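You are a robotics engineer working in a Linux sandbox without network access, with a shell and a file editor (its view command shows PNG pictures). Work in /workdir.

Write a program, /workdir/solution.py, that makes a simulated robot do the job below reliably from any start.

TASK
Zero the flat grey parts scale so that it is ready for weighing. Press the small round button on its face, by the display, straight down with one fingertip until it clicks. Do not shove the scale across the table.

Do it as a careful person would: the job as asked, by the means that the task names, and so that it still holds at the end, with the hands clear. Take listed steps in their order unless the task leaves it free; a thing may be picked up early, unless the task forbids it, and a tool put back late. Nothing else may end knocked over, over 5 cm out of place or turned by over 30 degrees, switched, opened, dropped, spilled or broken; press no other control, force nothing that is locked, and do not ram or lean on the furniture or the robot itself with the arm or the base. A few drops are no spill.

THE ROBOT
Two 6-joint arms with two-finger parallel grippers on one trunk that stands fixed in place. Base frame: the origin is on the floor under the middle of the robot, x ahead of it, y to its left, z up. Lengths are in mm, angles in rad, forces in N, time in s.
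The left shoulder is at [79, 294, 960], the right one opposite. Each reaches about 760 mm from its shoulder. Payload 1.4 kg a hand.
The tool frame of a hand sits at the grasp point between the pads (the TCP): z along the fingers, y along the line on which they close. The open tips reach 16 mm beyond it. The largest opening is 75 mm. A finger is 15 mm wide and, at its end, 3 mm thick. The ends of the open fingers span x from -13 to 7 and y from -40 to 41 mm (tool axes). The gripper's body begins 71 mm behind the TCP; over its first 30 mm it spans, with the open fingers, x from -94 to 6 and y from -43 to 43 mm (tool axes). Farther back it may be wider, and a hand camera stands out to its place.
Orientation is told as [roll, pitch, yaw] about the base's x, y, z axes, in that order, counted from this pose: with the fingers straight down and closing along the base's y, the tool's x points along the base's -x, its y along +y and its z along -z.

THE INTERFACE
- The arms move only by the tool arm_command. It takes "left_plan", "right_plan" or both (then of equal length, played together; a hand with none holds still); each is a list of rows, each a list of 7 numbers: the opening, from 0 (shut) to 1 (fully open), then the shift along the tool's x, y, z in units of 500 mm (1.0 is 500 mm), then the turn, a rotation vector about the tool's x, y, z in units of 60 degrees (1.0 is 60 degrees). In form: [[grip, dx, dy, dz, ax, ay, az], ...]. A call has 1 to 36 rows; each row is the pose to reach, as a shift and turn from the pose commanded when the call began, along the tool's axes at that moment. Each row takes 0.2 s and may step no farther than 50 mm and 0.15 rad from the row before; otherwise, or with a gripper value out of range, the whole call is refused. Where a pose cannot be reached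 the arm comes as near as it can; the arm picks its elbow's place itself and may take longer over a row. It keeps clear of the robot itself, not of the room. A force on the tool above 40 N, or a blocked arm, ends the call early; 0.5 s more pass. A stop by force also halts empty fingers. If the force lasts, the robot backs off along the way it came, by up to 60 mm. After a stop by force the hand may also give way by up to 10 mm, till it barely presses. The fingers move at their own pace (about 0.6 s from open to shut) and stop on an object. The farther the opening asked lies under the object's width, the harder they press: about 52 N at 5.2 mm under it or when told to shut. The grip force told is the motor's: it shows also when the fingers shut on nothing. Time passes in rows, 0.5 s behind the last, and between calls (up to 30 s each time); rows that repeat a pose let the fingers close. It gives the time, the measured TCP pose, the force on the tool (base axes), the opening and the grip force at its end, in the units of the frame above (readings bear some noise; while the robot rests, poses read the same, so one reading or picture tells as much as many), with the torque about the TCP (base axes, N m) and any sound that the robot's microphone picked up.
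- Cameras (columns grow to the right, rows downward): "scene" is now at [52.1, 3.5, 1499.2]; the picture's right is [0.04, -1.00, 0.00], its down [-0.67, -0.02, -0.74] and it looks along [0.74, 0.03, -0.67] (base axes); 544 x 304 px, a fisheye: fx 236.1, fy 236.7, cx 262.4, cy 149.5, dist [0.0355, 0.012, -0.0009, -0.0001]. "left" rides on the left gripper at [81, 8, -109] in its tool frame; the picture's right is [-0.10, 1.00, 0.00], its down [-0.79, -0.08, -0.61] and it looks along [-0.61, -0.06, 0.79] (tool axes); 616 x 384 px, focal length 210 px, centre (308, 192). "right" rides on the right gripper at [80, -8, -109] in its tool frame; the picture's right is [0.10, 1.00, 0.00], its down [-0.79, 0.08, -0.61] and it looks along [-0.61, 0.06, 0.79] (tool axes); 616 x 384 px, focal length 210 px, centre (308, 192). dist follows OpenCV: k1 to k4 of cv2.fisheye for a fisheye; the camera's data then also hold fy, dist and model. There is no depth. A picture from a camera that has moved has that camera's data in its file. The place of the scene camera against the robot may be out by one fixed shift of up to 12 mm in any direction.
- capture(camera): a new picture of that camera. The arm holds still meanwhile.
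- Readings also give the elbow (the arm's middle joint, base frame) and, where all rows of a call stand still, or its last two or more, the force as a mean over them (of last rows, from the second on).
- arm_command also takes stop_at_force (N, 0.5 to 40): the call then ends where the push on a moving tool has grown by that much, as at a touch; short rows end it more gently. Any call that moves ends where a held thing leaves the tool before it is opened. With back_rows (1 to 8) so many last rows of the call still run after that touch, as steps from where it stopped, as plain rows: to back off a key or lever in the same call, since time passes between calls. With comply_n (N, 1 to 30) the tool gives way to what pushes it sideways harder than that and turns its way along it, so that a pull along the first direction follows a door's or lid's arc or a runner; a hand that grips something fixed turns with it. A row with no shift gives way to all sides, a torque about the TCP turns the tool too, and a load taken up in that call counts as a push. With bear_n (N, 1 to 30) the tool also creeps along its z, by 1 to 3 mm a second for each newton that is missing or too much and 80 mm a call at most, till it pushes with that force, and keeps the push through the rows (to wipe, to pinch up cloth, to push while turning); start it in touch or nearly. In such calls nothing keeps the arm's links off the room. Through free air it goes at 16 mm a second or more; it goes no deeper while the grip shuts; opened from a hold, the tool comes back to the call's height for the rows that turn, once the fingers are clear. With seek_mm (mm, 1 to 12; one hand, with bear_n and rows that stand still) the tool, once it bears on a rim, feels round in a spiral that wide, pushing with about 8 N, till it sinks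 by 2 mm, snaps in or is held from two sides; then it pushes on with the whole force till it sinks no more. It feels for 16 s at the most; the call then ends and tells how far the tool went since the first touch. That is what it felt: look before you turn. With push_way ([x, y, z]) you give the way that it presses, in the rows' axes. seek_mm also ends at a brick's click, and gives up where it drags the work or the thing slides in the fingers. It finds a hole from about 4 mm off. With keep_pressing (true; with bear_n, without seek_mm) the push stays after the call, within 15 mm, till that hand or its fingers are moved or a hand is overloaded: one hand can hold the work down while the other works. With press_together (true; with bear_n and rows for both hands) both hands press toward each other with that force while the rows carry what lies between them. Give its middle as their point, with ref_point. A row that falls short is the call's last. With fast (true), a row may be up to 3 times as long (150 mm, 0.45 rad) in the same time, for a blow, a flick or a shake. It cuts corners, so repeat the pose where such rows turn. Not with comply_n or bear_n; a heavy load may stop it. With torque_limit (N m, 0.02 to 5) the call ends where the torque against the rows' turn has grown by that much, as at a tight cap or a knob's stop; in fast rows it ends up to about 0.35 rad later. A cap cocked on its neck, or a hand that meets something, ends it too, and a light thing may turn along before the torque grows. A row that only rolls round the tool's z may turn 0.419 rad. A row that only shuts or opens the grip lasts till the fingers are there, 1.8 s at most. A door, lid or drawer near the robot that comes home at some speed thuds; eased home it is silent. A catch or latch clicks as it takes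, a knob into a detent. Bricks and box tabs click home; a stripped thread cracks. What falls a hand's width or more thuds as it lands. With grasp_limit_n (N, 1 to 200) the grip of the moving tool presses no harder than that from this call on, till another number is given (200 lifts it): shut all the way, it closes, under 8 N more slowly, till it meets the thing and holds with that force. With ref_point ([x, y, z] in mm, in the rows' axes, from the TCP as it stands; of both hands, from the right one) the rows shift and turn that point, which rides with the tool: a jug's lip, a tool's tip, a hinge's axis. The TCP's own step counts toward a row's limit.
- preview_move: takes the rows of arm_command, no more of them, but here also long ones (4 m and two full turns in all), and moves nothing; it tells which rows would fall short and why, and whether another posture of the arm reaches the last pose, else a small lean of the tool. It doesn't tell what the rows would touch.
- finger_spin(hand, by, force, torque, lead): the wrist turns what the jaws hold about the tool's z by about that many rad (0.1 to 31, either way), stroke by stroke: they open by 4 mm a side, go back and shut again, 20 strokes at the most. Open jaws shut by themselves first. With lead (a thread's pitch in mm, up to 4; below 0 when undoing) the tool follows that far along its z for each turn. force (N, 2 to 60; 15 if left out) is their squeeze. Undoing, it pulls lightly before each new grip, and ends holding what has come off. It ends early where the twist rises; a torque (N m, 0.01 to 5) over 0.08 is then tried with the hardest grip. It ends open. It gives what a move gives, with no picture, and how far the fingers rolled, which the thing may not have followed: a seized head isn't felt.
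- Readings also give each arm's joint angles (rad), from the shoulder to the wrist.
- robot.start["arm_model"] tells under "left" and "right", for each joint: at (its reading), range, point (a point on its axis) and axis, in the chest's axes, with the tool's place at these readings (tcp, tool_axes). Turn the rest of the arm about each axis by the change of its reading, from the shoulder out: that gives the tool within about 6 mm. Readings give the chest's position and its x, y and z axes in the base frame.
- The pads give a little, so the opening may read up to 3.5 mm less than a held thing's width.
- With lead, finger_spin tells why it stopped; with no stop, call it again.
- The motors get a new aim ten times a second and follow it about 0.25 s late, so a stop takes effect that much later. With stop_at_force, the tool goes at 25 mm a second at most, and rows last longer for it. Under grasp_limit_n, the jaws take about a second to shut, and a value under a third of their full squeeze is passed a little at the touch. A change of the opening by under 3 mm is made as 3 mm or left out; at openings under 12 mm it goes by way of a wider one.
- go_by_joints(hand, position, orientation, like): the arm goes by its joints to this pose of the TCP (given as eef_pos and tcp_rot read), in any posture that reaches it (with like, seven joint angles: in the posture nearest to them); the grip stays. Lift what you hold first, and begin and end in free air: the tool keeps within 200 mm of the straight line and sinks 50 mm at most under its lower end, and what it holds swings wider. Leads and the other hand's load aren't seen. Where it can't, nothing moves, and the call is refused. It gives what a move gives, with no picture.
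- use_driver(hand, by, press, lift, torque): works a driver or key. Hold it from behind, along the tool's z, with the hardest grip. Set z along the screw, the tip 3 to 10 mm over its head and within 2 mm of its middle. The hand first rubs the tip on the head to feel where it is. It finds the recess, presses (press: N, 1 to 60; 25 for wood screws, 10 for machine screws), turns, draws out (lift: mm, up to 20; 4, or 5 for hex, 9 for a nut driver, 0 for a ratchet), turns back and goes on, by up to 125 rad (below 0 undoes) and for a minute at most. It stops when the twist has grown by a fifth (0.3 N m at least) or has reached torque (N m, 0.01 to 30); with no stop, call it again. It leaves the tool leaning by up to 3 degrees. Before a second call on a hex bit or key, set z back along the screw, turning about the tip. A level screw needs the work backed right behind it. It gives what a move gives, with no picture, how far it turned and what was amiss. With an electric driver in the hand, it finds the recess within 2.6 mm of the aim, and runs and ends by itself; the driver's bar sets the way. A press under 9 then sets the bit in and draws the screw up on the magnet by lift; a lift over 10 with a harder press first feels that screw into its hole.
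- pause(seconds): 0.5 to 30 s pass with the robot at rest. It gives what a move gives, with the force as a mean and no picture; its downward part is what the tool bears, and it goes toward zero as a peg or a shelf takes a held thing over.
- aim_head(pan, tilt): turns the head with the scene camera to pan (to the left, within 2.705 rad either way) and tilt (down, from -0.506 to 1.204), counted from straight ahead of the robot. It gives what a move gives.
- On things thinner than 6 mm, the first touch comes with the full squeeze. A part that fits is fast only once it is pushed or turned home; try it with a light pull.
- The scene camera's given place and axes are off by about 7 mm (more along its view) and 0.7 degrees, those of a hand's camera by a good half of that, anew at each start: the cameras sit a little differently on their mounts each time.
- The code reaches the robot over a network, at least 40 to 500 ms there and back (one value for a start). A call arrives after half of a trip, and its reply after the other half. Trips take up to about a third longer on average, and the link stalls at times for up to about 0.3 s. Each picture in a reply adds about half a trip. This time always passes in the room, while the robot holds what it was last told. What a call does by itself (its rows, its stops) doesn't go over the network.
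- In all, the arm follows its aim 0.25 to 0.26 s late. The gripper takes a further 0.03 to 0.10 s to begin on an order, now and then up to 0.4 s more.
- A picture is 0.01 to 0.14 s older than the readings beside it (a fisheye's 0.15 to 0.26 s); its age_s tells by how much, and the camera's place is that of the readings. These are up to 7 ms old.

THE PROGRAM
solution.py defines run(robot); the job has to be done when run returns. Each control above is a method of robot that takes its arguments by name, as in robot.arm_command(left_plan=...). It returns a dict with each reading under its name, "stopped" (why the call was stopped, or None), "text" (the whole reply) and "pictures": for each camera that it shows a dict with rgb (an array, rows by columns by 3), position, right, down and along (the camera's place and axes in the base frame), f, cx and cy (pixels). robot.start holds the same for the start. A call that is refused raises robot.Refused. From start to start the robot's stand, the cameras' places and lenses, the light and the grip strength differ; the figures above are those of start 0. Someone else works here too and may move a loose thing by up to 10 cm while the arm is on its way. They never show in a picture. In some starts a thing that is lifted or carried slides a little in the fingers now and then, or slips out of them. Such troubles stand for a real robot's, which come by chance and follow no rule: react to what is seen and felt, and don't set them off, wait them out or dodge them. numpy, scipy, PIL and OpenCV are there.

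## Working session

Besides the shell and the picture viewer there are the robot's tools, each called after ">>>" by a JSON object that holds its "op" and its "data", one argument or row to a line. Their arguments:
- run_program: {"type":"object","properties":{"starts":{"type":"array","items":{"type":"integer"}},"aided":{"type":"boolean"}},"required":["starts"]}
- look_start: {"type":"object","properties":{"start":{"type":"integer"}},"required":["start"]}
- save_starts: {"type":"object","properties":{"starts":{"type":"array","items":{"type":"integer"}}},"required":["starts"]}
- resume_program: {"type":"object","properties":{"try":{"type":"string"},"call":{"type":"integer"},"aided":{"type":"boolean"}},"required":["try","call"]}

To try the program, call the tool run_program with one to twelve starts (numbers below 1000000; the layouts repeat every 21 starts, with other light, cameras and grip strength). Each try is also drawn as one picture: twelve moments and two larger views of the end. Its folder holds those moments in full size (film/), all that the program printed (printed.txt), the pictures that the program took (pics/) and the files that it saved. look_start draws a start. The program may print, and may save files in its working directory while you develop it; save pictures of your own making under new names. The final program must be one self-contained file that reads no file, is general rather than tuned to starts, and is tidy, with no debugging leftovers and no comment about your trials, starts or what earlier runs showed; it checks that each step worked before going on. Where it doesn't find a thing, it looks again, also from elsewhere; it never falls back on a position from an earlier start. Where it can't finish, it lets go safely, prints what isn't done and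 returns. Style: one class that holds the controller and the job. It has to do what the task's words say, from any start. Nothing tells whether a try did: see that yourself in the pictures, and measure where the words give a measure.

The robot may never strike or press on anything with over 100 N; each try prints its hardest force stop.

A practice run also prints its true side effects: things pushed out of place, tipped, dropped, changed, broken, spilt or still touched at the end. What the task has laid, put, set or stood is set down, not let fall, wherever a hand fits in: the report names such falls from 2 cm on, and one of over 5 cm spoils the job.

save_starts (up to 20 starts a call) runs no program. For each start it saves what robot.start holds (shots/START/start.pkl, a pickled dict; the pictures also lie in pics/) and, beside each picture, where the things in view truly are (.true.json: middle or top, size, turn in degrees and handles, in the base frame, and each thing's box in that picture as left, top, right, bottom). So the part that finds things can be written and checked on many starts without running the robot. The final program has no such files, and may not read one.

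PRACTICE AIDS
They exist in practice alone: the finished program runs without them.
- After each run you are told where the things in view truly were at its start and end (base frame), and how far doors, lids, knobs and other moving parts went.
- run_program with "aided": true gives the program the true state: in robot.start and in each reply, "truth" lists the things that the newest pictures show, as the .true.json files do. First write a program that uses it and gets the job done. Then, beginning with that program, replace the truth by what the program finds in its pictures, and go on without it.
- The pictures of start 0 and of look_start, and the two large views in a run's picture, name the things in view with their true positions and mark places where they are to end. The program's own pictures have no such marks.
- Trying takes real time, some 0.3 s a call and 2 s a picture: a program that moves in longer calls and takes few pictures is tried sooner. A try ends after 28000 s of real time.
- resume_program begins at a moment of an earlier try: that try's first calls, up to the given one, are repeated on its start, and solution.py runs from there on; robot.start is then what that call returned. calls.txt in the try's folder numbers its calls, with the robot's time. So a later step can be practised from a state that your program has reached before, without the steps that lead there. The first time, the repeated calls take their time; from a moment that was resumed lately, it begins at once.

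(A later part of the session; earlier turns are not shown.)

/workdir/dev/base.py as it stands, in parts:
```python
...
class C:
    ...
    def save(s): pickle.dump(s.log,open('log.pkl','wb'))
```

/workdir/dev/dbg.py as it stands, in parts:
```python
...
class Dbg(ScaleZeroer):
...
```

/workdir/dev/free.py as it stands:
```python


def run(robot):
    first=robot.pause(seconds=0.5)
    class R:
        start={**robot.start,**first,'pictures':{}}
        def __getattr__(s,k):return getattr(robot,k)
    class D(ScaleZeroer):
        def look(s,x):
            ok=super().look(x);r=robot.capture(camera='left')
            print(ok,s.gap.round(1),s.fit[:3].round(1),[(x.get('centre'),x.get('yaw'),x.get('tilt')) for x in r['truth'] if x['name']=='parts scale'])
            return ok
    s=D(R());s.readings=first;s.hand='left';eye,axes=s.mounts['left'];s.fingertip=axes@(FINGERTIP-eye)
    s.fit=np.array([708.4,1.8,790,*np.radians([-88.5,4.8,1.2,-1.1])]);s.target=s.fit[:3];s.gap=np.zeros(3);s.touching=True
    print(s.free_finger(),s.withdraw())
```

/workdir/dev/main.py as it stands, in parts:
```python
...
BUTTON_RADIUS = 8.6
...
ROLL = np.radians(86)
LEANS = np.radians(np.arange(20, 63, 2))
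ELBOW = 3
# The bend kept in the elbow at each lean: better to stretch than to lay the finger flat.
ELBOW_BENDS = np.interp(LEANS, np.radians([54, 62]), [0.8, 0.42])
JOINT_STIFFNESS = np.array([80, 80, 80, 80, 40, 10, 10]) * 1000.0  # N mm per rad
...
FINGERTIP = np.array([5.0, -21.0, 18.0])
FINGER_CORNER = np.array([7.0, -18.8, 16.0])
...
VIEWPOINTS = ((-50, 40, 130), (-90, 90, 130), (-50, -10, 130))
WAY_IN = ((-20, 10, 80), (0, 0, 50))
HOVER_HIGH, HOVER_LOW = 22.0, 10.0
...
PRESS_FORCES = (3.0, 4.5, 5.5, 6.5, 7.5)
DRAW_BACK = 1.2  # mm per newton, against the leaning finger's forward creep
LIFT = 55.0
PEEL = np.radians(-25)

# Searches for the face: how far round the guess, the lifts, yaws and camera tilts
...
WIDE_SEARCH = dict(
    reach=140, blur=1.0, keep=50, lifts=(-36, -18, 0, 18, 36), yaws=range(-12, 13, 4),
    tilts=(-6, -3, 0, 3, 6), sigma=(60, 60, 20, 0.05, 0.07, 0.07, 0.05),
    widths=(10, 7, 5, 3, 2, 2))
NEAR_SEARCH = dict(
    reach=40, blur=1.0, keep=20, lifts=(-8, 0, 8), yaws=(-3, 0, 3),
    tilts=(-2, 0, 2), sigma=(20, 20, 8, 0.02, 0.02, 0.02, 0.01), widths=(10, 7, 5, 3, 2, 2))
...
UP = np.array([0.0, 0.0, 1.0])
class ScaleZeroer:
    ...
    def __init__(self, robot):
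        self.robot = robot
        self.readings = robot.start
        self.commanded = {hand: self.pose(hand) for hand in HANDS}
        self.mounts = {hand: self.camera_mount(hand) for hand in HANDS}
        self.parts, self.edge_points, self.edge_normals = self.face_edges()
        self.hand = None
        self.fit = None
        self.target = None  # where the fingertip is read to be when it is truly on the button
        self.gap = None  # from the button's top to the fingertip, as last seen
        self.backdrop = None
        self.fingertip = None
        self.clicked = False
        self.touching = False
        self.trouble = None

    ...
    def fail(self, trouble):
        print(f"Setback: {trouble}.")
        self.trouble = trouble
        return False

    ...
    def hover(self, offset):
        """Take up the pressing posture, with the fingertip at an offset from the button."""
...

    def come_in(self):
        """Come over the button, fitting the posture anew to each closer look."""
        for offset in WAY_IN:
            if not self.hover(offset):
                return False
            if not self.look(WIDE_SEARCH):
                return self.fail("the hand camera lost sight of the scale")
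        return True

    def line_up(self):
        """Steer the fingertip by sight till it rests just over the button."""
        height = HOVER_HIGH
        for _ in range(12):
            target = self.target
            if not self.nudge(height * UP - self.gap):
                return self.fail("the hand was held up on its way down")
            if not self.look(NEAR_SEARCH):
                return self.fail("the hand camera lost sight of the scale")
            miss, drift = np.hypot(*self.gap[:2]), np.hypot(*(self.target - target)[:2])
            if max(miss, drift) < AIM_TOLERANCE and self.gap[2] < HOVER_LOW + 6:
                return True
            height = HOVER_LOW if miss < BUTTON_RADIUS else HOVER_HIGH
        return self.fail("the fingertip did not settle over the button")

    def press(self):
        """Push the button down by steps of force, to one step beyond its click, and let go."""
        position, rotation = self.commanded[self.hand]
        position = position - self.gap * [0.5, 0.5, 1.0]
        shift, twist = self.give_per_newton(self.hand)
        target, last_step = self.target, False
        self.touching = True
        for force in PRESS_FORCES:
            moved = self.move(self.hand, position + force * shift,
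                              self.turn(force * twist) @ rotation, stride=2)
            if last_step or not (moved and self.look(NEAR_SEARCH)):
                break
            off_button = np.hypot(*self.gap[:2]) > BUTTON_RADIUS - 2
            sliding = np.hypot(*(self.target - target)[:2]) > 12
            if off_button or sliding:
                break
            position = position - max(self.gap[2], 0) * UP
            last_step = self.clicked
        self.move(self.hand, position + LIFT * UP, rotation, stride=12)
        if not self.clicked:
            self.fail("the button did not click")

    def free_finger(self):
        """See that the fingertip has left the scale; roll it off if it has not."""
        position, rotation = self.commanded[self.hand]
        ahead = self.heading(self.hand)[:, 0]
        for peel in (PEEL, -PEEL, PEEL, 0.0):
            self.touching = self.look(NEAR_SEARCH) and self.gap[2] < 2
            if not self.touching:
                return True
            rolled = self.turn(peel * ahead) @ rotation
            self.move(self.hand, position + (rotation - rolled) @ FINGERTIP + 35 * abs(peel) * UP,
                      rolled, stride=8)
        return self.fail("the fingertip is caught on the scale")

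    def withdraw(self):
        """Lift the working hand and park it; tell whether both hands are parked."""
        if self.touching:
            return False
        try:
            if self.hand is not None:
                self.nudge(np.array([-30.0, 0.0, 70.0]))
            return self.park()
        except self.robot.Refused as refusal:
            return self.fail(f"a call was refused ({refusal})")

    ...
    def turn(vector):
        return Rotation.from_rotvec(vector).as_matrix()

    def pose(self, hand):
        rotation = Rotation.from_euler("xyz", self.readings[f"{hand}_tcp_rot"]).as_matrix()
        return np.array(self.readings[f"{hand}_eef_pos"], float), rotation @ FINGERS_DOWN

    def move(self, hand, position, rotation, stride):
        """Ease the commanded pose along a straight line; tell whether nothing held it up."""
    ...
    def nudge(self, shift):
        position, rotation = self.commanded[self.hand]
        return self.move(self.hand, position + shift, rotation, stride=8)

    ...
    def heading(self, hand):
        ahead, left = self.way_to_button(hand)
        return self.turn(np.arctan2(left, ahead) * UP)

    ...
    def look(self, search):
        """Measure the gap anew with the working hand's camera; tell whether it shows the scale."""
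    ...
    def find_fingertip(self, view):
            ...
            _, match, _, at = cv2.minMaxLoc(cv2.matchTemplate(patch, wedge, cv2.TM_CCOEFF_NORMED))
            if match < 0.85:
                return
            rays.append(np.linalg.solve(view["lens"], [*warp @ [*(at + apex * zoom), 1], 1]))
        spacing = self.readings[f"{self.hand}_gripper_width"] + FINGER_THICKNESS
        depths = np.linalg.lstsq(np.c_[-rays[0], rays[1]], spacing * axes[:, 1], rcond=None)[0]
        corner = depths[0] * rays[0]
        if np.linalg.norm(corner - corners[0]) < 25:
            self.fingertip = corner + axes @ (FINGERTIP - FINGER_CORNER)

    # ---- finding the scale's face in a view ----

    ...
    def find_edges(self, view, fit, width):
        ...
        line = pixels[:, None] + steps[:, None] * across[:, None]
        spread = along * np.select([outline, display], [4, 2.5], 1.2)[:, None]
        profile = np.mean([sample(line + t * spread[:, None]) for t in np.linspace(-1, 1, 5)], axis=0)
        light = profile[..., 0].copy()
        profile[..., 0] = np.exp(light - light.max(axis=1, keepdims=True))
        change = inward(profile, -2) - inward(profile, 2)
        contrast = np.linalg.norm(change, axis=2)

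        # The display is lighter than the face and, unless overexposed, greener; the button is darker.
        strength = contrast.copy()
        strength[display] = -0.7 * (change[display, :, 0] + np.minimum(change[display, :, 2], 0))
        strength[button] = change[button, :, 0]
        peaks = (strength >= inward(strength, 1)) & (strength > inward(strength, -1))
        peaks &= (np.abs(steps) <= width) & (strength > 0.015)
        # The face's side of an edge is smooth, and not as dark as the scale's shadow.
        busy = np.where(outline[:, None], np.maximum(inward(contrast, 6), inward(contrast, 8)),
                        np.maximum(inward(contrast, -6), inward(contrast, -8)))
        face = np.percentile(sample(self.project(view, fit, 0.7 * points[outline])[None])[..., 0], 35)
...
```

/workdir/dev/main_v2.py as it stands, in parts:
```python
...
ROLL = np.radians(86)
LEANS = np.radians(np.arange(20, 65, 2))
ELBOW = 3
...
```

```bash
cd /workdir && grep -A4 PRESS runs/019_start1/dbg.txt | cut -c1-100; grep -B3 PRESS runs/019_start1/dbg.txt | cut -c1-100; python3 - <<'EOF'
s=open('dev/main.py').read()
def rep(a,b):
    global s
    assert s.count(a)==1,(s.count(a),a)
    s=s.replace(a,b)
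def between(a,b,new):
    global s
    i=s.index(a);j=s.index(b);s=s[:i]+new+s[j:]
rep('''        target, last_step = self.target, False
        self.touching = True
        for force in PRESS_FORCES:
''','''        # After a move upward, friction holds the hand low; the push has to take that up first.
        slack = max(position[2] + TRAIL - self.pose(self.hand)[0][2], 0) / -shift[2]
        target, last_step = self.target, False
        self.touching = True
        for force in np.add(PRESS_FORCES, slack):
''')
rep('''LIFT = 55.0
PEEL = np.radians(-25)
''','''TRAIL = 4.0  # of a sinking hand over its command
LIFT = 55.0
PEEL = np.radians(-30)
''')
between('    def free_finger(self):','    def withdraw(self):','''    def free_finger(self):
        """See that the fingertip has left the scale; roll it off if it is caught."""
        position, rotation = self.commanded[self.hand]
        rolled = self.turn(PEEL * self.heading(self.hand)[:, 0]) @ rotation
        self.touching = self.look(NEAR_SEARCH) and self.gap[2] < 2
        for pull in (10, 20, 30):
            if not self.touching:
                break
            raised = position + pull * UP
            self.move(self.hand, raised + (rotation - rolled) @ FINGERTIP, rolled, stride=8)
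            self.move(self.hand, raised, rotation, stride=8)
            self.touching = not self.look(WIDE_SEARCH) or self.gap[2] < 2
        return not self.touching or self.fail("the fingertip is caught on the scale")

''')
open('dev/main.py','w').write(s)
EOF
cat dev/main.py dev/free.py > solution.py
python3 -c "
from PIL import Image
import glob,numpy as np
im=Image.new('RGB',(1500,210*4))
for j,d in enumerate(['019_start6','017_start105','017_start3153','019_start1']):
  fs=sorted(glob.glob(f'runs/{d}/pics/0*_left.png'))[1:5];A=[np.array(Image.open(f).convert('RGB').crop((255,130,355,200))) for f in fs];A.append(np.max(A,0))
  for i,a in enumerate(A): im.paste(Image.fromarray(a).resize((300,210),Image.BICUBIC),(i*300,j*210))
im.save('dev/v.png')"
```

```text
PRESS
left 69.6 err [ 8.1 -8.6 23. ] F [-0.6, 0.8, 2.8] elbow 0.794 34.8  click 
    gap [-4.3  1.8 -1.3] b [673.6 -92.2 790. ] t [678.6 -91.7 777.3] w [-94.   -1.2  -2.7  -1.2] q [
left 72.8 err [ 13.4 -11.6  36.4] F [-2.4, 0.9, 2.7] elbow 0.806 34.8   
left 75.6 err [ -1.5  -1.5 -19.5] F [-2.5, 2.0, -1.3] elbow 0.766 35.1   
    gap [ 1.7 -2.8 10.7] b [673.8 -90.7 791.8] t [678.8 -89.2 780.2] w [-93.8  -1.   -2.6  -1.3] q [
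left 64.2 err [ 0.1 -4.  -3.1] F [3.8, -2.7, -0.3] elbow 0.75 35.1   
    gap [-0.   0.8  6.4] b [673.7 -91.3 791.7] t [678.7 -89.6 780. ] w [-93.8  -1.   -2.5  -1.3] q [
PRESS
```

View /workdir/dev/v.png

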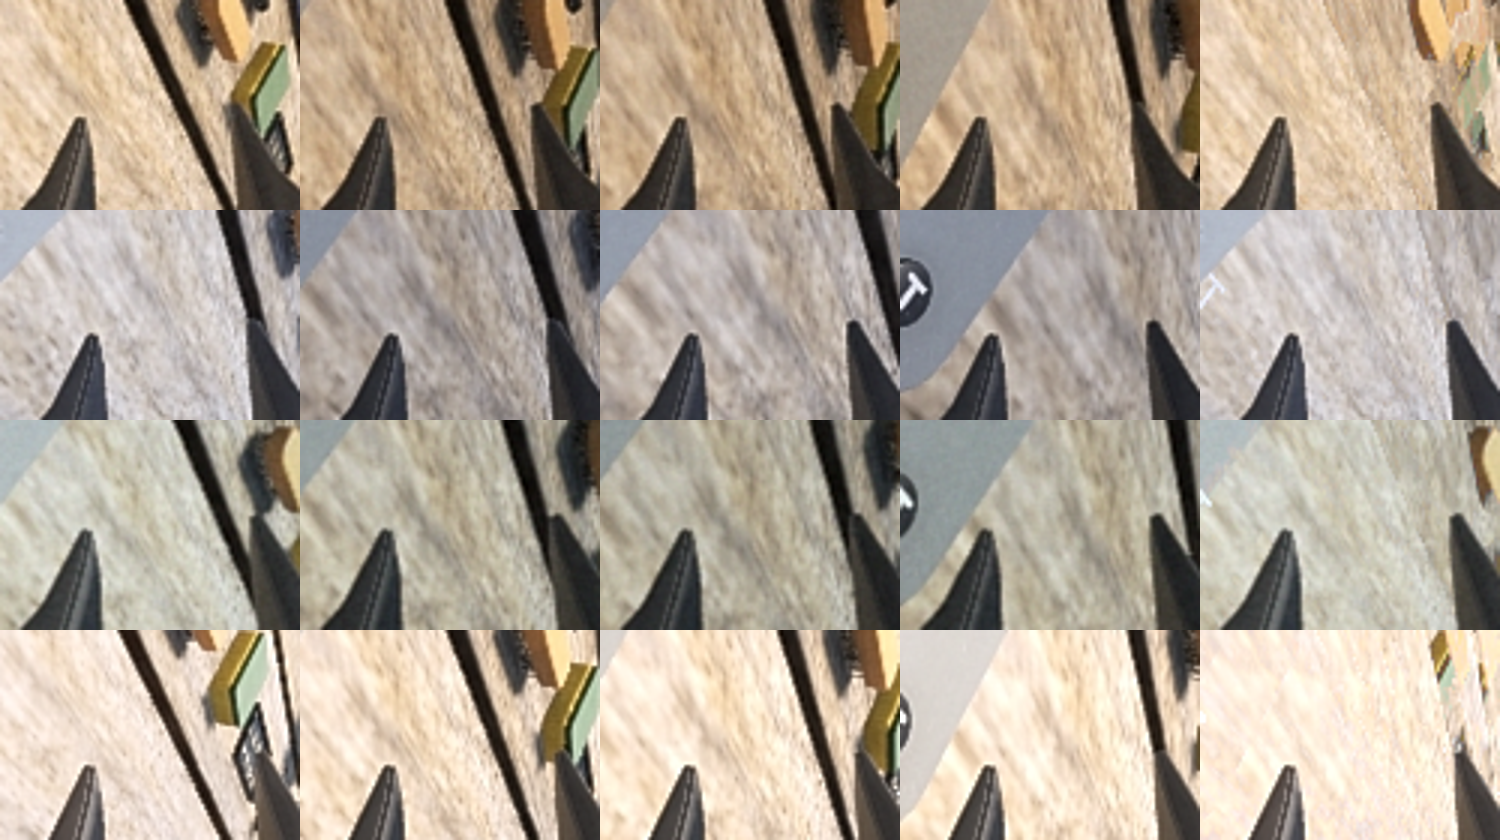

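>>> {"op": "resume_program", "data": {
  "try": "012_start3",
  "call": 66,
  "aided": true
}}

```text
start 3: the program ran to its end; ended at 124 s after 11 calls; force stops 0; side effects: none; picture: runs/022_start3/film.png
truly, at the start (base frame, mm): parts scale middle [800.0, 55.0, 776.0], turned -90.0 degrees
truly, at the end (base frame, mm): parts scale tare button middle [682.0, 8.0, 786.0], slid to -0.0 (shut 0.0, open 2.0); parts scale middle [769.0, 62.0, 776.0], turned -91.0 degrees
truly, parts that move: parts scale tare button slides from 0 (shut) to 2 (open) mm: -0 at the start, -0 to -0 on the way, -0 at the end
True [ 6.8 -1.4 -4.2] [682.3  13.2 793.4] [([775.0, 63.0, 776.0], -91.0, 0)]
True [19.8  1.7 42.2] [675.7  10.5 790.8] [([769.0, 62.0, 776.0], -91.0, 0)]
True True
```

```bash
cd /workdir && python3 - <<'EOF'
s=open('dev/main.py').read()
def rep(a,b):
    global s
    assert s.count(a)==1,(s.count(a),a)
    s=s.replace(a,b)
def between(a,b,new):
    global s
    i=s.index(a);j=s.index(b);s=s[:i]+new+s[j:]
rep('np.arange(20, 63, 2)','np.arange(20, 65, 2)')
rep('np.radians([54, 62])','np.radians([56, 64])')
rep('WAY_IN = ((-20, 10, 80), (0, 0, 50))','WAYS_IN = ([(-20, 10, 80), (0, 0, 50)], [(-80, 0, 60), (-20, 60, 80), (0, 0, 50)])')
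between('    def come_in(self):','    def line_up(self):','''    def come_in(self):
        """Come over the button; take a second way if the first hides the finger ends."""
        for way in WAYS_IN:
            for offset in way:
                if not self.hover(offset):
                    return False
                if not self.look(WIDE_SEARCH):
                    return self.fail("the hand camera lost sight of the scale")
            if self.fingers_seen:
                break
        return True

''')
rep('''        self.backdrop = None
        self.fingertip = None
''','''        self.fingertip = None  # in the working hand's camera frame
        self.fingers_seen = False
        self.backdrop = None
''')
rep('''        self.backdrop = None
        for offset in VIEWPOINTS:''','''        self.fingers_seen, self.backdrop = False, None
        for offset in VIEWPOINTS:''')
rep('''            self.fingertip = corner + axes @ (FINGERTIP - FINGER_CORNER)
''','''            self.fingertip = corner + axes @ (FINGERTIP - FINGER_CORNER)
            self.fingers_seen = True
''')
rep('> BUTTON_RADIUS - 2','> BUTTON_RADIUS - 1')
rep('''        # The display is lighter than the face and, unless overexposed, greener; the button is darker.
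''','''        # Against the face the button is dark, and the display light and (unless glaring) green.
''')
open('dev/main.py','w').write(s)
EOF
sed -n 1,300p dev/main.py; python3 -m pyflakes dev/main.py; awk 'length>100' dev/main.py
cat > dev/force.py <<'EOF'

_ff=Dbg.find_fingertip
def ff(s,v):
    s.k=getattr(s,'k',0)+1
    if s.k>3:_ff(s,v)
Dbg.find_fingertip=ff
_press=Dbg.press
def press(s):
    s.np=getattr(s,'np',0)+1
    if s.np==1:s.nudge(s.heading(s.hand)@[16.,0,0])
    _press(s)
Dbg.press=press
EOF
cat dev/main.py dev/dbg.py dev/force.py > solution.py
```

```text
"""Zero the parts scale: press its tare button straight down with one fingertip.

Lengths are in mm, angles in rad and forces in N.

A "fit" is seven numbers that lay the model of the scale's face over a picture:
the top of the button (x, y, z), the scale's yaw, and the rotation vector by
which the camera is truly turned against its reading.
"""
import itertools

import cv2
import numpy as np
from scipy.spatial.transform import Rotation

# The scale's face, from its middle: x to the reader's right, y away from the reader.
FACE_HALF = np.array([84.0, 109.0])
CORNER_RADIUS = 21.0
DISPLAY_AT = np.array([0.2, -85.7])
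DISPLAY_HALF = np.array([30.0, 12.1])
BUTTON_AT = np.array([54.7, -86.0])
BUTTON_RADIUS = 8.6
BUTTON_HEIGHT = 2.6
BENCH_HEIGHT = 780.0  # middle of the range of heights that is searched

# The hand leans forward and lies on its side, so that one corner of one finger is the lowest.
HANDS = ("right", "left")
FINGERS_DOWN = np.diag([-1.0, 1.0, -1.0])
PARKED = {"left": np.array([300.0, 300.0, 980.0]), "right": np.array([300.0, -300.0, 980.0])}
GRIP = 0.46
ROLL = np.radians(86)
LEANS = np.radians(np.arange(20, 65, 2))
ELBOW = 3
# The bend kept in the elbow at each lean: better to stretch than to lay the finger flat.
ELBOW_BENDS = np.interp(LEANS, np.radians([56, 64]), [0.8, 0.42])
JOINT_STIFFNESS = np.array([80, 80, 80, 80, 40, 10, 10]) * 1000.0  # N mm per rad

# Tool frame: where the lower finger's end touches down, and its corner that the camera sees.
FINGERTIP = np.array([5.0, -21.0, 18.0])
FINGER_CORNER = np.array([7.0, -18.8, 16.0])
FINGER_THICKNESS = 3.0
# A finger's end in its hand's picture, in pixels outward and rootward from that corner.
FINGER_OUTLINE = np.array([(-3.3, 18), (-3.0, 8), (-1.4, 0), (1.4, 0), (11.5, 18)])

# Places of the fingertip from the button: ahead, left and up, as seen from the shoulder.
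VIEWPOINTS = ((-50, 40, 130), (-90, 90, 130), (-50, -10, 130))
WAYS_IN = ([(-20, 10, 80), (0, 0, 50)], [(-80, 0, 60), (-20, 60, 80), (0, 0, 50)])
HOVER_HIGH, HOVER_LOW = 22.0, 10.0
AIM_TOLERANCE = 2.5

PRESS_FORCES = (3.0, 4.5, 5.5, 6.5, 7.5)
DRAW_BACK = 1.2  # mm per newton, against the leaning finger's forward creep
TRAIL = 4.0  # of a sinking hand over its command
LIFT = 55.0
PEEL = np.radians(-30)

# Searches for the face: how far round the guess, the lifts, yaws and camera tilts
# (degrees) tried, the guess's uncertainty, and the edge search widths (pixels).
HEAD_SEARCH = dict(
    reach=400, blur=0.4, keep=8, lifts=(-80, -40, 0, 40, 80), yaws=range(-88, 89, 4),
    tilts=(0,), sigma=(500, 500, 60, 3, 0.004, 0.004, 0.004), widths=(3, 2, 2))
WIDE_SEARCH = dict(
    reach=140, blur=1.0, keep=50, lifts=(-36, -18, 0, 18, 36), yaws=range(-12, 13, 4),
    tilts=(-6, -3, 0, 3, 6), sigma=(60, 60, 20, 0.05, 0.07, 0.07, 0.05),
    widths=(10, 7, 5, 3, 2, 2))
NEAR_SEARCH = dict(
    reach=40, blur=1.0, keep=20, lifts=(-8, 0, 8), yaws=(-3, 0, 3),
    tilts=(-2, 0, 2), sigma=(20, 20, 8, 0.02, 0.02, 0.02, 0.01), widths=(10, 7, 5, 3, 2, 2))
HEAD_AIMS = ((0.0, 0.8), (0.45, 0.8), (-0.45, 0.8), (0.1, 0.6), (-0.1, 1.0))
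ATTEMPTS = 5
UP = np.array([0.0, 0.0, 1.0])


class ScaleZeroer:
    """Finds the scale, steers a fingertip onto its button by sight and presses it."""

    def __init__(self, robot):
        self.robot = robot
        self.readings = robot.start
        self.commanded = {hand: self.pose(hand) for hand in HANDS}
        self.mounts = {hand: self.camera_mount(hand) for hand in HANDS}
        self.parts, self.edge_points, self.edge_normals = self.face_edges()
        self.hand = None
        self.fit = None
        self.target = None  # where the fingertip is read to be when it is truly on the button
        self.gap = None  # from the button's top to the fingertip, as last seen
        self.fingertip = None  # in the working hand's camera frame
        self.fingers_seen = False
        self.backdrop = None
        self.clicked = False
        self.touching = False
        self.trouble = None

    # ---- the job ----

    def zero_scale(self):
        for attempt in range(ATTEMPTS):
            try:
                if self.park() and self.find_scale(attempt) and self.approach(attempt):
                    self.work_button()
            except self.robot.Refused as refusal:
                self.fail(f"a call was refused ({refusal})")
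            clear = self.withdraw()
            if self.clicked or self.touching:
                break
        if self.clicked:
            print("The scale's button was pressed and clicked.")
        else:
            print(f"Not done: the scale is not zeroed, because {self.trouble}.")
        print("Both hands are clear." if clear else "Not done: the hands are not clear.")

    def fail(self, trouble):
        print(f"Setback: {trouble}.")
        self.trouble = trouble
        return False

    def listen(self, reply):
        """Note a click, if the fingertip is near enough to have made it."""
        near = self.gap is not None and np.linalg.norm(self.gap) < 2 * HOVER_HIGH
        if near and "click" in str(reply.get("heard", "")):
            self.clicked = True
        return reply

    def park(self):
        """Take both hands aside, clear of the table and of the head's view."""
        for hand in HANDS:
            away = np.linalg.norm(self.pose(hand)[0] - PARKED[hand]) > 25
            if away and not self.travel(hand, PARKED[hand], FINGERS_DOWN):
                return self.fail(f"the {hand} hand did not get out of the way")
        self.hand = self.gap = None
        return True

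    def find_scale(self, attempt):
        """Look for the scale with the head, in one direction after another."""
        for pan, tilt in HEAD_AIMS[attempt:] + HEAD_AIMS[:attempt]:
            self.readings = self.robot.aim_head(pan=pan, tilt=tilt)
            self.readings = self.robot.pause(seconds=0.5)
            view = self.capture("scene")
            ray = view["axes"][2]
            middle = view["position"] + ray * (BENCH_HEIGHT - view["position"][2]) / ray[2]
            self.fit, match = self.locate(view, np.r_[middle, -np.pi / 2, 0, 0, 0], HEAD_SEARCH)
            if match["outline"] > 0.4 and match["outline"] + match["display"] > 0.55:
                self.target = self.fit[:3]
                return True
        return self.fail("the head camera does not show the scale")

    def approach(self, attempt):
        """Bring a hand high over the button and find the scale in that hand's camera."""
        hands = [hand for hand in HANDS if self.posture(hand) is not None]
        if not hands:
            return self.fail("the button is out of reach")
        hands.sort(key=lambda hand: np.linalg.norm(self.way_to_button(hand)))
        self.hand = hands[attempt // 2 % len(hands)]
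        eye, axes = self.mounts[self.hand]
        self.fingertip = axes @ (FINGERTIP - eye)
        self.fingers_seen, self.backdrop = False, None
        for offset in VIEWPOINTS:
            if not self.hover(offset):
                return False
            if self.look(WIDE_SEARCH):
                return True
        return self.fail("the hand camera does not show the scale")

    def hover(self, offset):
        """Take up the pressing posture, with the fingertip at an offset from the button."""
        rotation = self.posture(self.hand)
        if rotation is None:
            return self.fail(f"the button is out of the {self.hand} hand's reach")
        tip = self.target + self.heading(self.hand) @ offset
        return (self.travel(self.hand, tip - rotation @ FINGERTIP, rotation)
                or self.fail("the hand did not get over the button"))

    def work_button(self):
        """Line up and press; after a miss, do so once more."""
        for _ in range(2):
            if not (self.come_in() and self.line_up()):
                return
            self.press()
            if not self.free_finger() or self.clicked:
                return

    def come_in(self):
        """Come over the button; take a second way if the first hides the finger ends."""
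        for way in WAYS_IN:
            for offset in way:
                if not self.hover(offset):
                    return False
                if not self.look(WIDE_SEARCH):
                    return self.fail("the hand camera lost sight of the scale")
            if self.fingers_seen:
                break
        return True

    def line_up(self):
        """Steer the fingertip by sight till it rests just over the button."""
        height = HOVER_HIGH
        for _ in range(12):
            target = self.target
            if not self.nudge(height * UP - self.gap):
                return self.fail("the hand was held up on its way down")
            if not self.look(NEAR_SEARCH):
                return self.fail("the hand camera lost sight of the scale")
            miss, drift = np.hypot(*self.gap[:2]), np.hypot(*(self.target - target)[:2])
            if max(miss, drift) < AIM_TOLERANCE and self.gap[2] < HOVER_LOW + 6:
                return True
            height = HOVER_LOW if miss < BUTTON_RADIUS else HOVER_HIGH
        return self.fail("the fingertip did not settle over the button")

    def press(self):
        """Push the button down by steps of force, to one step beyond its click, and let go."""
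        position, rotation = self.commanded[self.hand]
        position = position - self.gap * [0.5, 0.5, 1.0]
        shift, twist = self.give_per_newton(self.hand)
        # After a move upward, friction holds the hand low; the push has to take that up first.
        slack = max(position[2] + TRAIL - self.pose(self.hand)[0][2], 0) / -shift[2]
        target, last_step = self.target, False
        self.touching = True
        for force in np.add(PRESS_FORCES, slack):
            moved = self.move(self.hand, position + force * shift,
                              self.turn(force * twist) @ rotation, stride=2)
            if last_step or not (moved and self.look(NEAR_SEARCH)):
                break
            off_button = np.hypot(*self.gap[:2]) > BUTTON_RADIUS - 1
            sliding = np.hypot(*(self.target - target)[:2]) > 12
            if off_button or sliding:
                break
            position = position - max(self.gap[2], 0) * UP
            last_step = self.clicked
        self.move(self.hand, position + LIFT * UP, rotation, stride=12)
        if not self.clicked:
            self.fail("the button did not click")

    def free_finger(self):
        """See that the fingertip has left the scale; roll it off if it is caught."""
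        position, rotation = self.commanded[self.hand]
        rolled = self.turn(PEEL * self.heading(self.hand)[:, 0]) @ rotation
        self.touching = self.look(NEAR_SEARCH) and self.gap[2] < 2
        for pull in (10, 20, 30):
            if not self.touching:
                break
            raised = position + pull * UP
            self.move(self.hand, raised + (rotation - rolled) @ FINGERTIP, rolled, stride=8)
            self.move(self.hand, raised, rotation, stride=8)
            self.touching = not self.look(WIDE_SEARCH) or self.gap[2] < 2
        return not self.touching or self.fail("the fingertip is caught on the scale")

    def withdraw(self):
        """Lift the working hand and park it; tell whether both hands are parked."""
        if self.touching:
            return False
        try:
            if self.hand is not None:
                self.nudge(np.array([-30.0, 0.0, 70.0]))
            return self.park()
        except self.robot.Refused as refusal:
            return self.fail(f"a call was refused ({refusal})")

    # ---- motion ----

    @staticmethod
    def turn(vector):
        return Rotation.from_rotvec(vector).as_matrix()

    def pose(self, hand):
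        rotation = Rotation.from_euler("xyz", self.readings[f"{hand}_tcp_rot"]).as_matrix()
        return np.array(self.readings[f"{hand}_eef_pos"], float), rotation @ FINGERS_DOWN

    def move(self, hand, position, rotation, stride):
        """Ease the commanded pose along a straight line; tell whether nothing held it up."""
        start, axes = self.commanded[hand]
        shift = axes.T @ (position - start)
        twist = Rotation.from_matrix(axes.T @ rotation).as_rotvec()
        count = max(np.linalg.norm(shift) / stride, np.linalg.norm(twist) / 0.09)
        count = int(np.clip(np.ceil(count), 3, 34))
        shares = (1 - np.cos(np.pi * np.arange(1, count + 1) / count)) / 2
        whole = np.r_[shift / 500, twist / np.radians(60)]
        rows = [[GRIP, *(share * whole).tolist()] for share in (*shares, 1, 1)]
        self.readings = self.listen(self.robot.arm_command(**{f"{hand}_plan": rows}))
        held_up = self.readings["stopped"] is not None or "out of reach" in self.readings["text"]
        self.commanded[hand] = self.pose(hand) if held_up else (position, rotation)
        return not held_up

    def travel(self, hand, position, rotation):
        """Go through free air to a pose; tell whether the hand arrived."""
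        self.commanded[hand] = self.pose(hand)
        self.move(hand, position, rotation, stride=25)
        return (self.readings["stopped"] is None
                and np.linalg.norm(self.pose(hand)[0] - position) < 35)

    def nudge(self, shift):
        position, rotation = self.commanded[self.hand]
        return self.move(self.hand, position + shift, rotation, stride=8)

    # ---- kinematics ----

    def tool_at(self, hand, joints):
        """The tool's pose at these joint angles."""
        model = self.robot.start["arm_model"][hand]
        position, rotation = np.array(model["tcp"]), np.array(model["tool_axes"]).T
        turns = self.turn(np.array(model["axis"]) * (joints - model["at"])[:, None])
        for point, turn in zip(np.array(model["point"])[::-1], turns[::-1]):
        lens = np.array([[f, 0, picture["cx"]], [0, picture.get("fy", f), picture["cy"]], [0, 0, 1]])
            rgb, lens = cv2.remap(rgb, *maps, cv2.INTER_CUBIC, borderMode=cv2.BORDER_REPLICATE), flat
                    edges.append((part, [*middle + normal * half + offset * along, 0], [*normal, 0]))
                slopes = np.array([misses(fit + step) - miss for step in np.diag(sigma) / 100]) * 100
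        profile = np.mean([sample(line + t * spread[:, None]) for t in np.linspace(-1, 1, 5)], axis=0)
        face = np.percentile(sample(self.project(view, fit, 0.7 * points[outline])[None])[..., 0], 35)
python3.13: No module named pyflakes
```

>>> {"op": "run_program", "data": {
  "starts": [3,10,6,16,45,5255],
  "aided": true
}}

```text
start 3: the program ran to its end; ended at 78 s after 41 calls; force stops 0; side effects: none; picture: runs/023_start3/film.png
truly, at the start (base frame, mm): parts scale middle [800.0, 55.0, 776.0], turned -90.0 degrees
truly, at the end (base frame, mm): parts scale tare button middle [714.0, 0.0, 786.0], slid to -0.0 (shut 0.0, open 2.0); parts scale middle [800.0, 55.0, 776.0], turned -90.0 degrees
truly, parts that move: parts scale tare button slides from 0 (shut) to 2 (open) mm: -0 at the start, -0 to 1.9 on the way, -0 at the end
Setback: the button did not click.
The scale's button was pressed and clicked.
Both hands are clear.
left lean 57 elb 0.892 looks 17 head [0.59, 0.24] minq 0.52 [13.6, -1.9, -3.1] | [8.5, -2.9, 33.1] | click | [-0.6, 1.5, -1.9] | [-6.8, 1.6, 25.4]

start 10: the program ran to its end; ended at 59 s after 31 calls; force stops 0; side effects: none; picture: runs/023_start10/film.png
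truly, at the start (base frame, mm): parts scale tare button middle [689.0, -53.0, 780.0], slid to -0.0 (shut 0.0, open 2.0); parts scale middle [775.0, 1.0, 770.0], turned -90.0 degrees
truly, at the end (base frame, mm): parts scale middle [775.0, 1.0, 770.0], turned -90.0 degrees
truly, parts that move: parts scale tare button slides from 0 (shut) to 2 (open) mm: -0 at the start, -0 to 2 on the way, -0 at the end
The scale's button was pressed and clicked.
Both hands are clear.
right lean 42 elb 0.354 looks 12 head [0.59, 0.35] minq 0.52 click | [4.4, 3.0, -2.9] | [-3.1, 2.7, 30.5]

start 6: the program ran to its end; ended at 80 s after 41 calls; force stops 0; side effects: none; picture: runs/023_start6/film.png
truly, at the start (base frame, mm): parts scale middle [786.0, -26.0, 778.0], turned -95.0 degrees
truly, at the end (base frame, mm): parts scale middle [786.0, -26.0, 778.0], turned -95.0 degrees
truly, parts that move: parts scale tare button slides from 0 (shut) to 2 (open) mm: -0 at the start, -0 to 2 on the way, -0 at the end
Setback: the button did not click.
The scale's button was pressed and clicked.
Both hands are clear.
right lean 46 elb 0.955 looks 17 head [0.64, 0.3] minq 0.54 [14.8, -0.6, -3.2] | [11.0, -1.8, 42.6] | click | [1.5, -0.9, -2.0] | [-5.9, -1.3, 28.4]

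start 16: the program ran to its end; ended at 79 s after 41 calls; force stops 0; side effects: none; picture: runs/023_start16/film.png
truly, at the start (base frame, mm): parts scale tare button middle [649.0, 48.0, 778.0], slid to -0.0 (shut 0.0, open 2.0); parts scale middle [729.0, 111.0, 768.0], turned -84.0 degrees
truly, at the end (base frame, mm): parts scale tare button middle [649.0, 48.0, 778.0], slid to -0.0 (shut 0.0, open 2.0); parts scale middle [729.0, 111.0, 768.0], turned -84.0 degrees
truly, parts that move: parts scale tare button slides from 0 (shut) to 2 (open) mm: -0 at the start, -0 to 2 on the way, -0 at the end
Setback: the button did not click.
The scale's button was pressed and clicked.
Both hands are clear.
left lean 37 elb 0.922 looks 17 head [0.58, 0.19] minq 0.53 [11.5, -1.4, -2.7] | [13.8, -3.1, 49.1] | click | [-3.2, 0.1, -2.6] | [-6.1, -1.5, 32.3]

start 45: the program ran to its end; ended at 62 s after 28 calls; force stops 0; side effects: none; picture: runs/023_start45/film.png
truly, at the start (base frame, mm): parts scale middle [800.0, 55.0, 769.0], turned -90.0 degrees
truly, at the end (base frame, mm): parts scale tare button middle [714.0, 0.0, 780.0], slid to -0.0 (shut 0.0, open 2.0); parts scale middle [800.0, 55.0, 769.0], turned -90.0 degrees
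truly, parts that move: parts scale tare button slides from 0 (shut) to 2 (open) mm: -0 at the start, -0 to -0 on the way, -0 at the end
The scale's button was pressed and clicked.
Both hands are clear.
left lean 56 elb 0.513 looks 11 head [0.59, 0.33] minq 0.53 click | [13.4, -2.8, -3.1] | [8.5, -4.5, 38.0]

start 5255: the program ran to its end; ended at 82 s after 41 calls; force stops 0; side effects: none; picture: runs/023_start5255/film.png
truly, at the start (base frame, mm): parts scale middle [769.0, 88.0, 774.0], turned -88.0 degrees
truly, at the end (base frame, mm): parts scale tare button middle [685.0, 30.0, 784.0], slid to -0.0 (shut 0.0, open 2.0); parts scale middle [769.0, 88.0, 774.0], turned -88.0 degrees
truly, parts that move: parts scale tare button slides from 0 (shut) to 2 (open) mm: -0 at the start, -0 to 1.9 on the way, -0 at the end
Setback: the button did not click.
The scale's button was pressed and clicked.
Both hands are clear.
left lean 54 elb 0.92 looks 17 head [0.57, 0.28] minq 0.55 [19.2, -1.4, -2.6] | [14.6, -1.6, 22.7] | click | [-3.1, -0.5, -1.5] | [-7.6, -1.5, 30.3]
```

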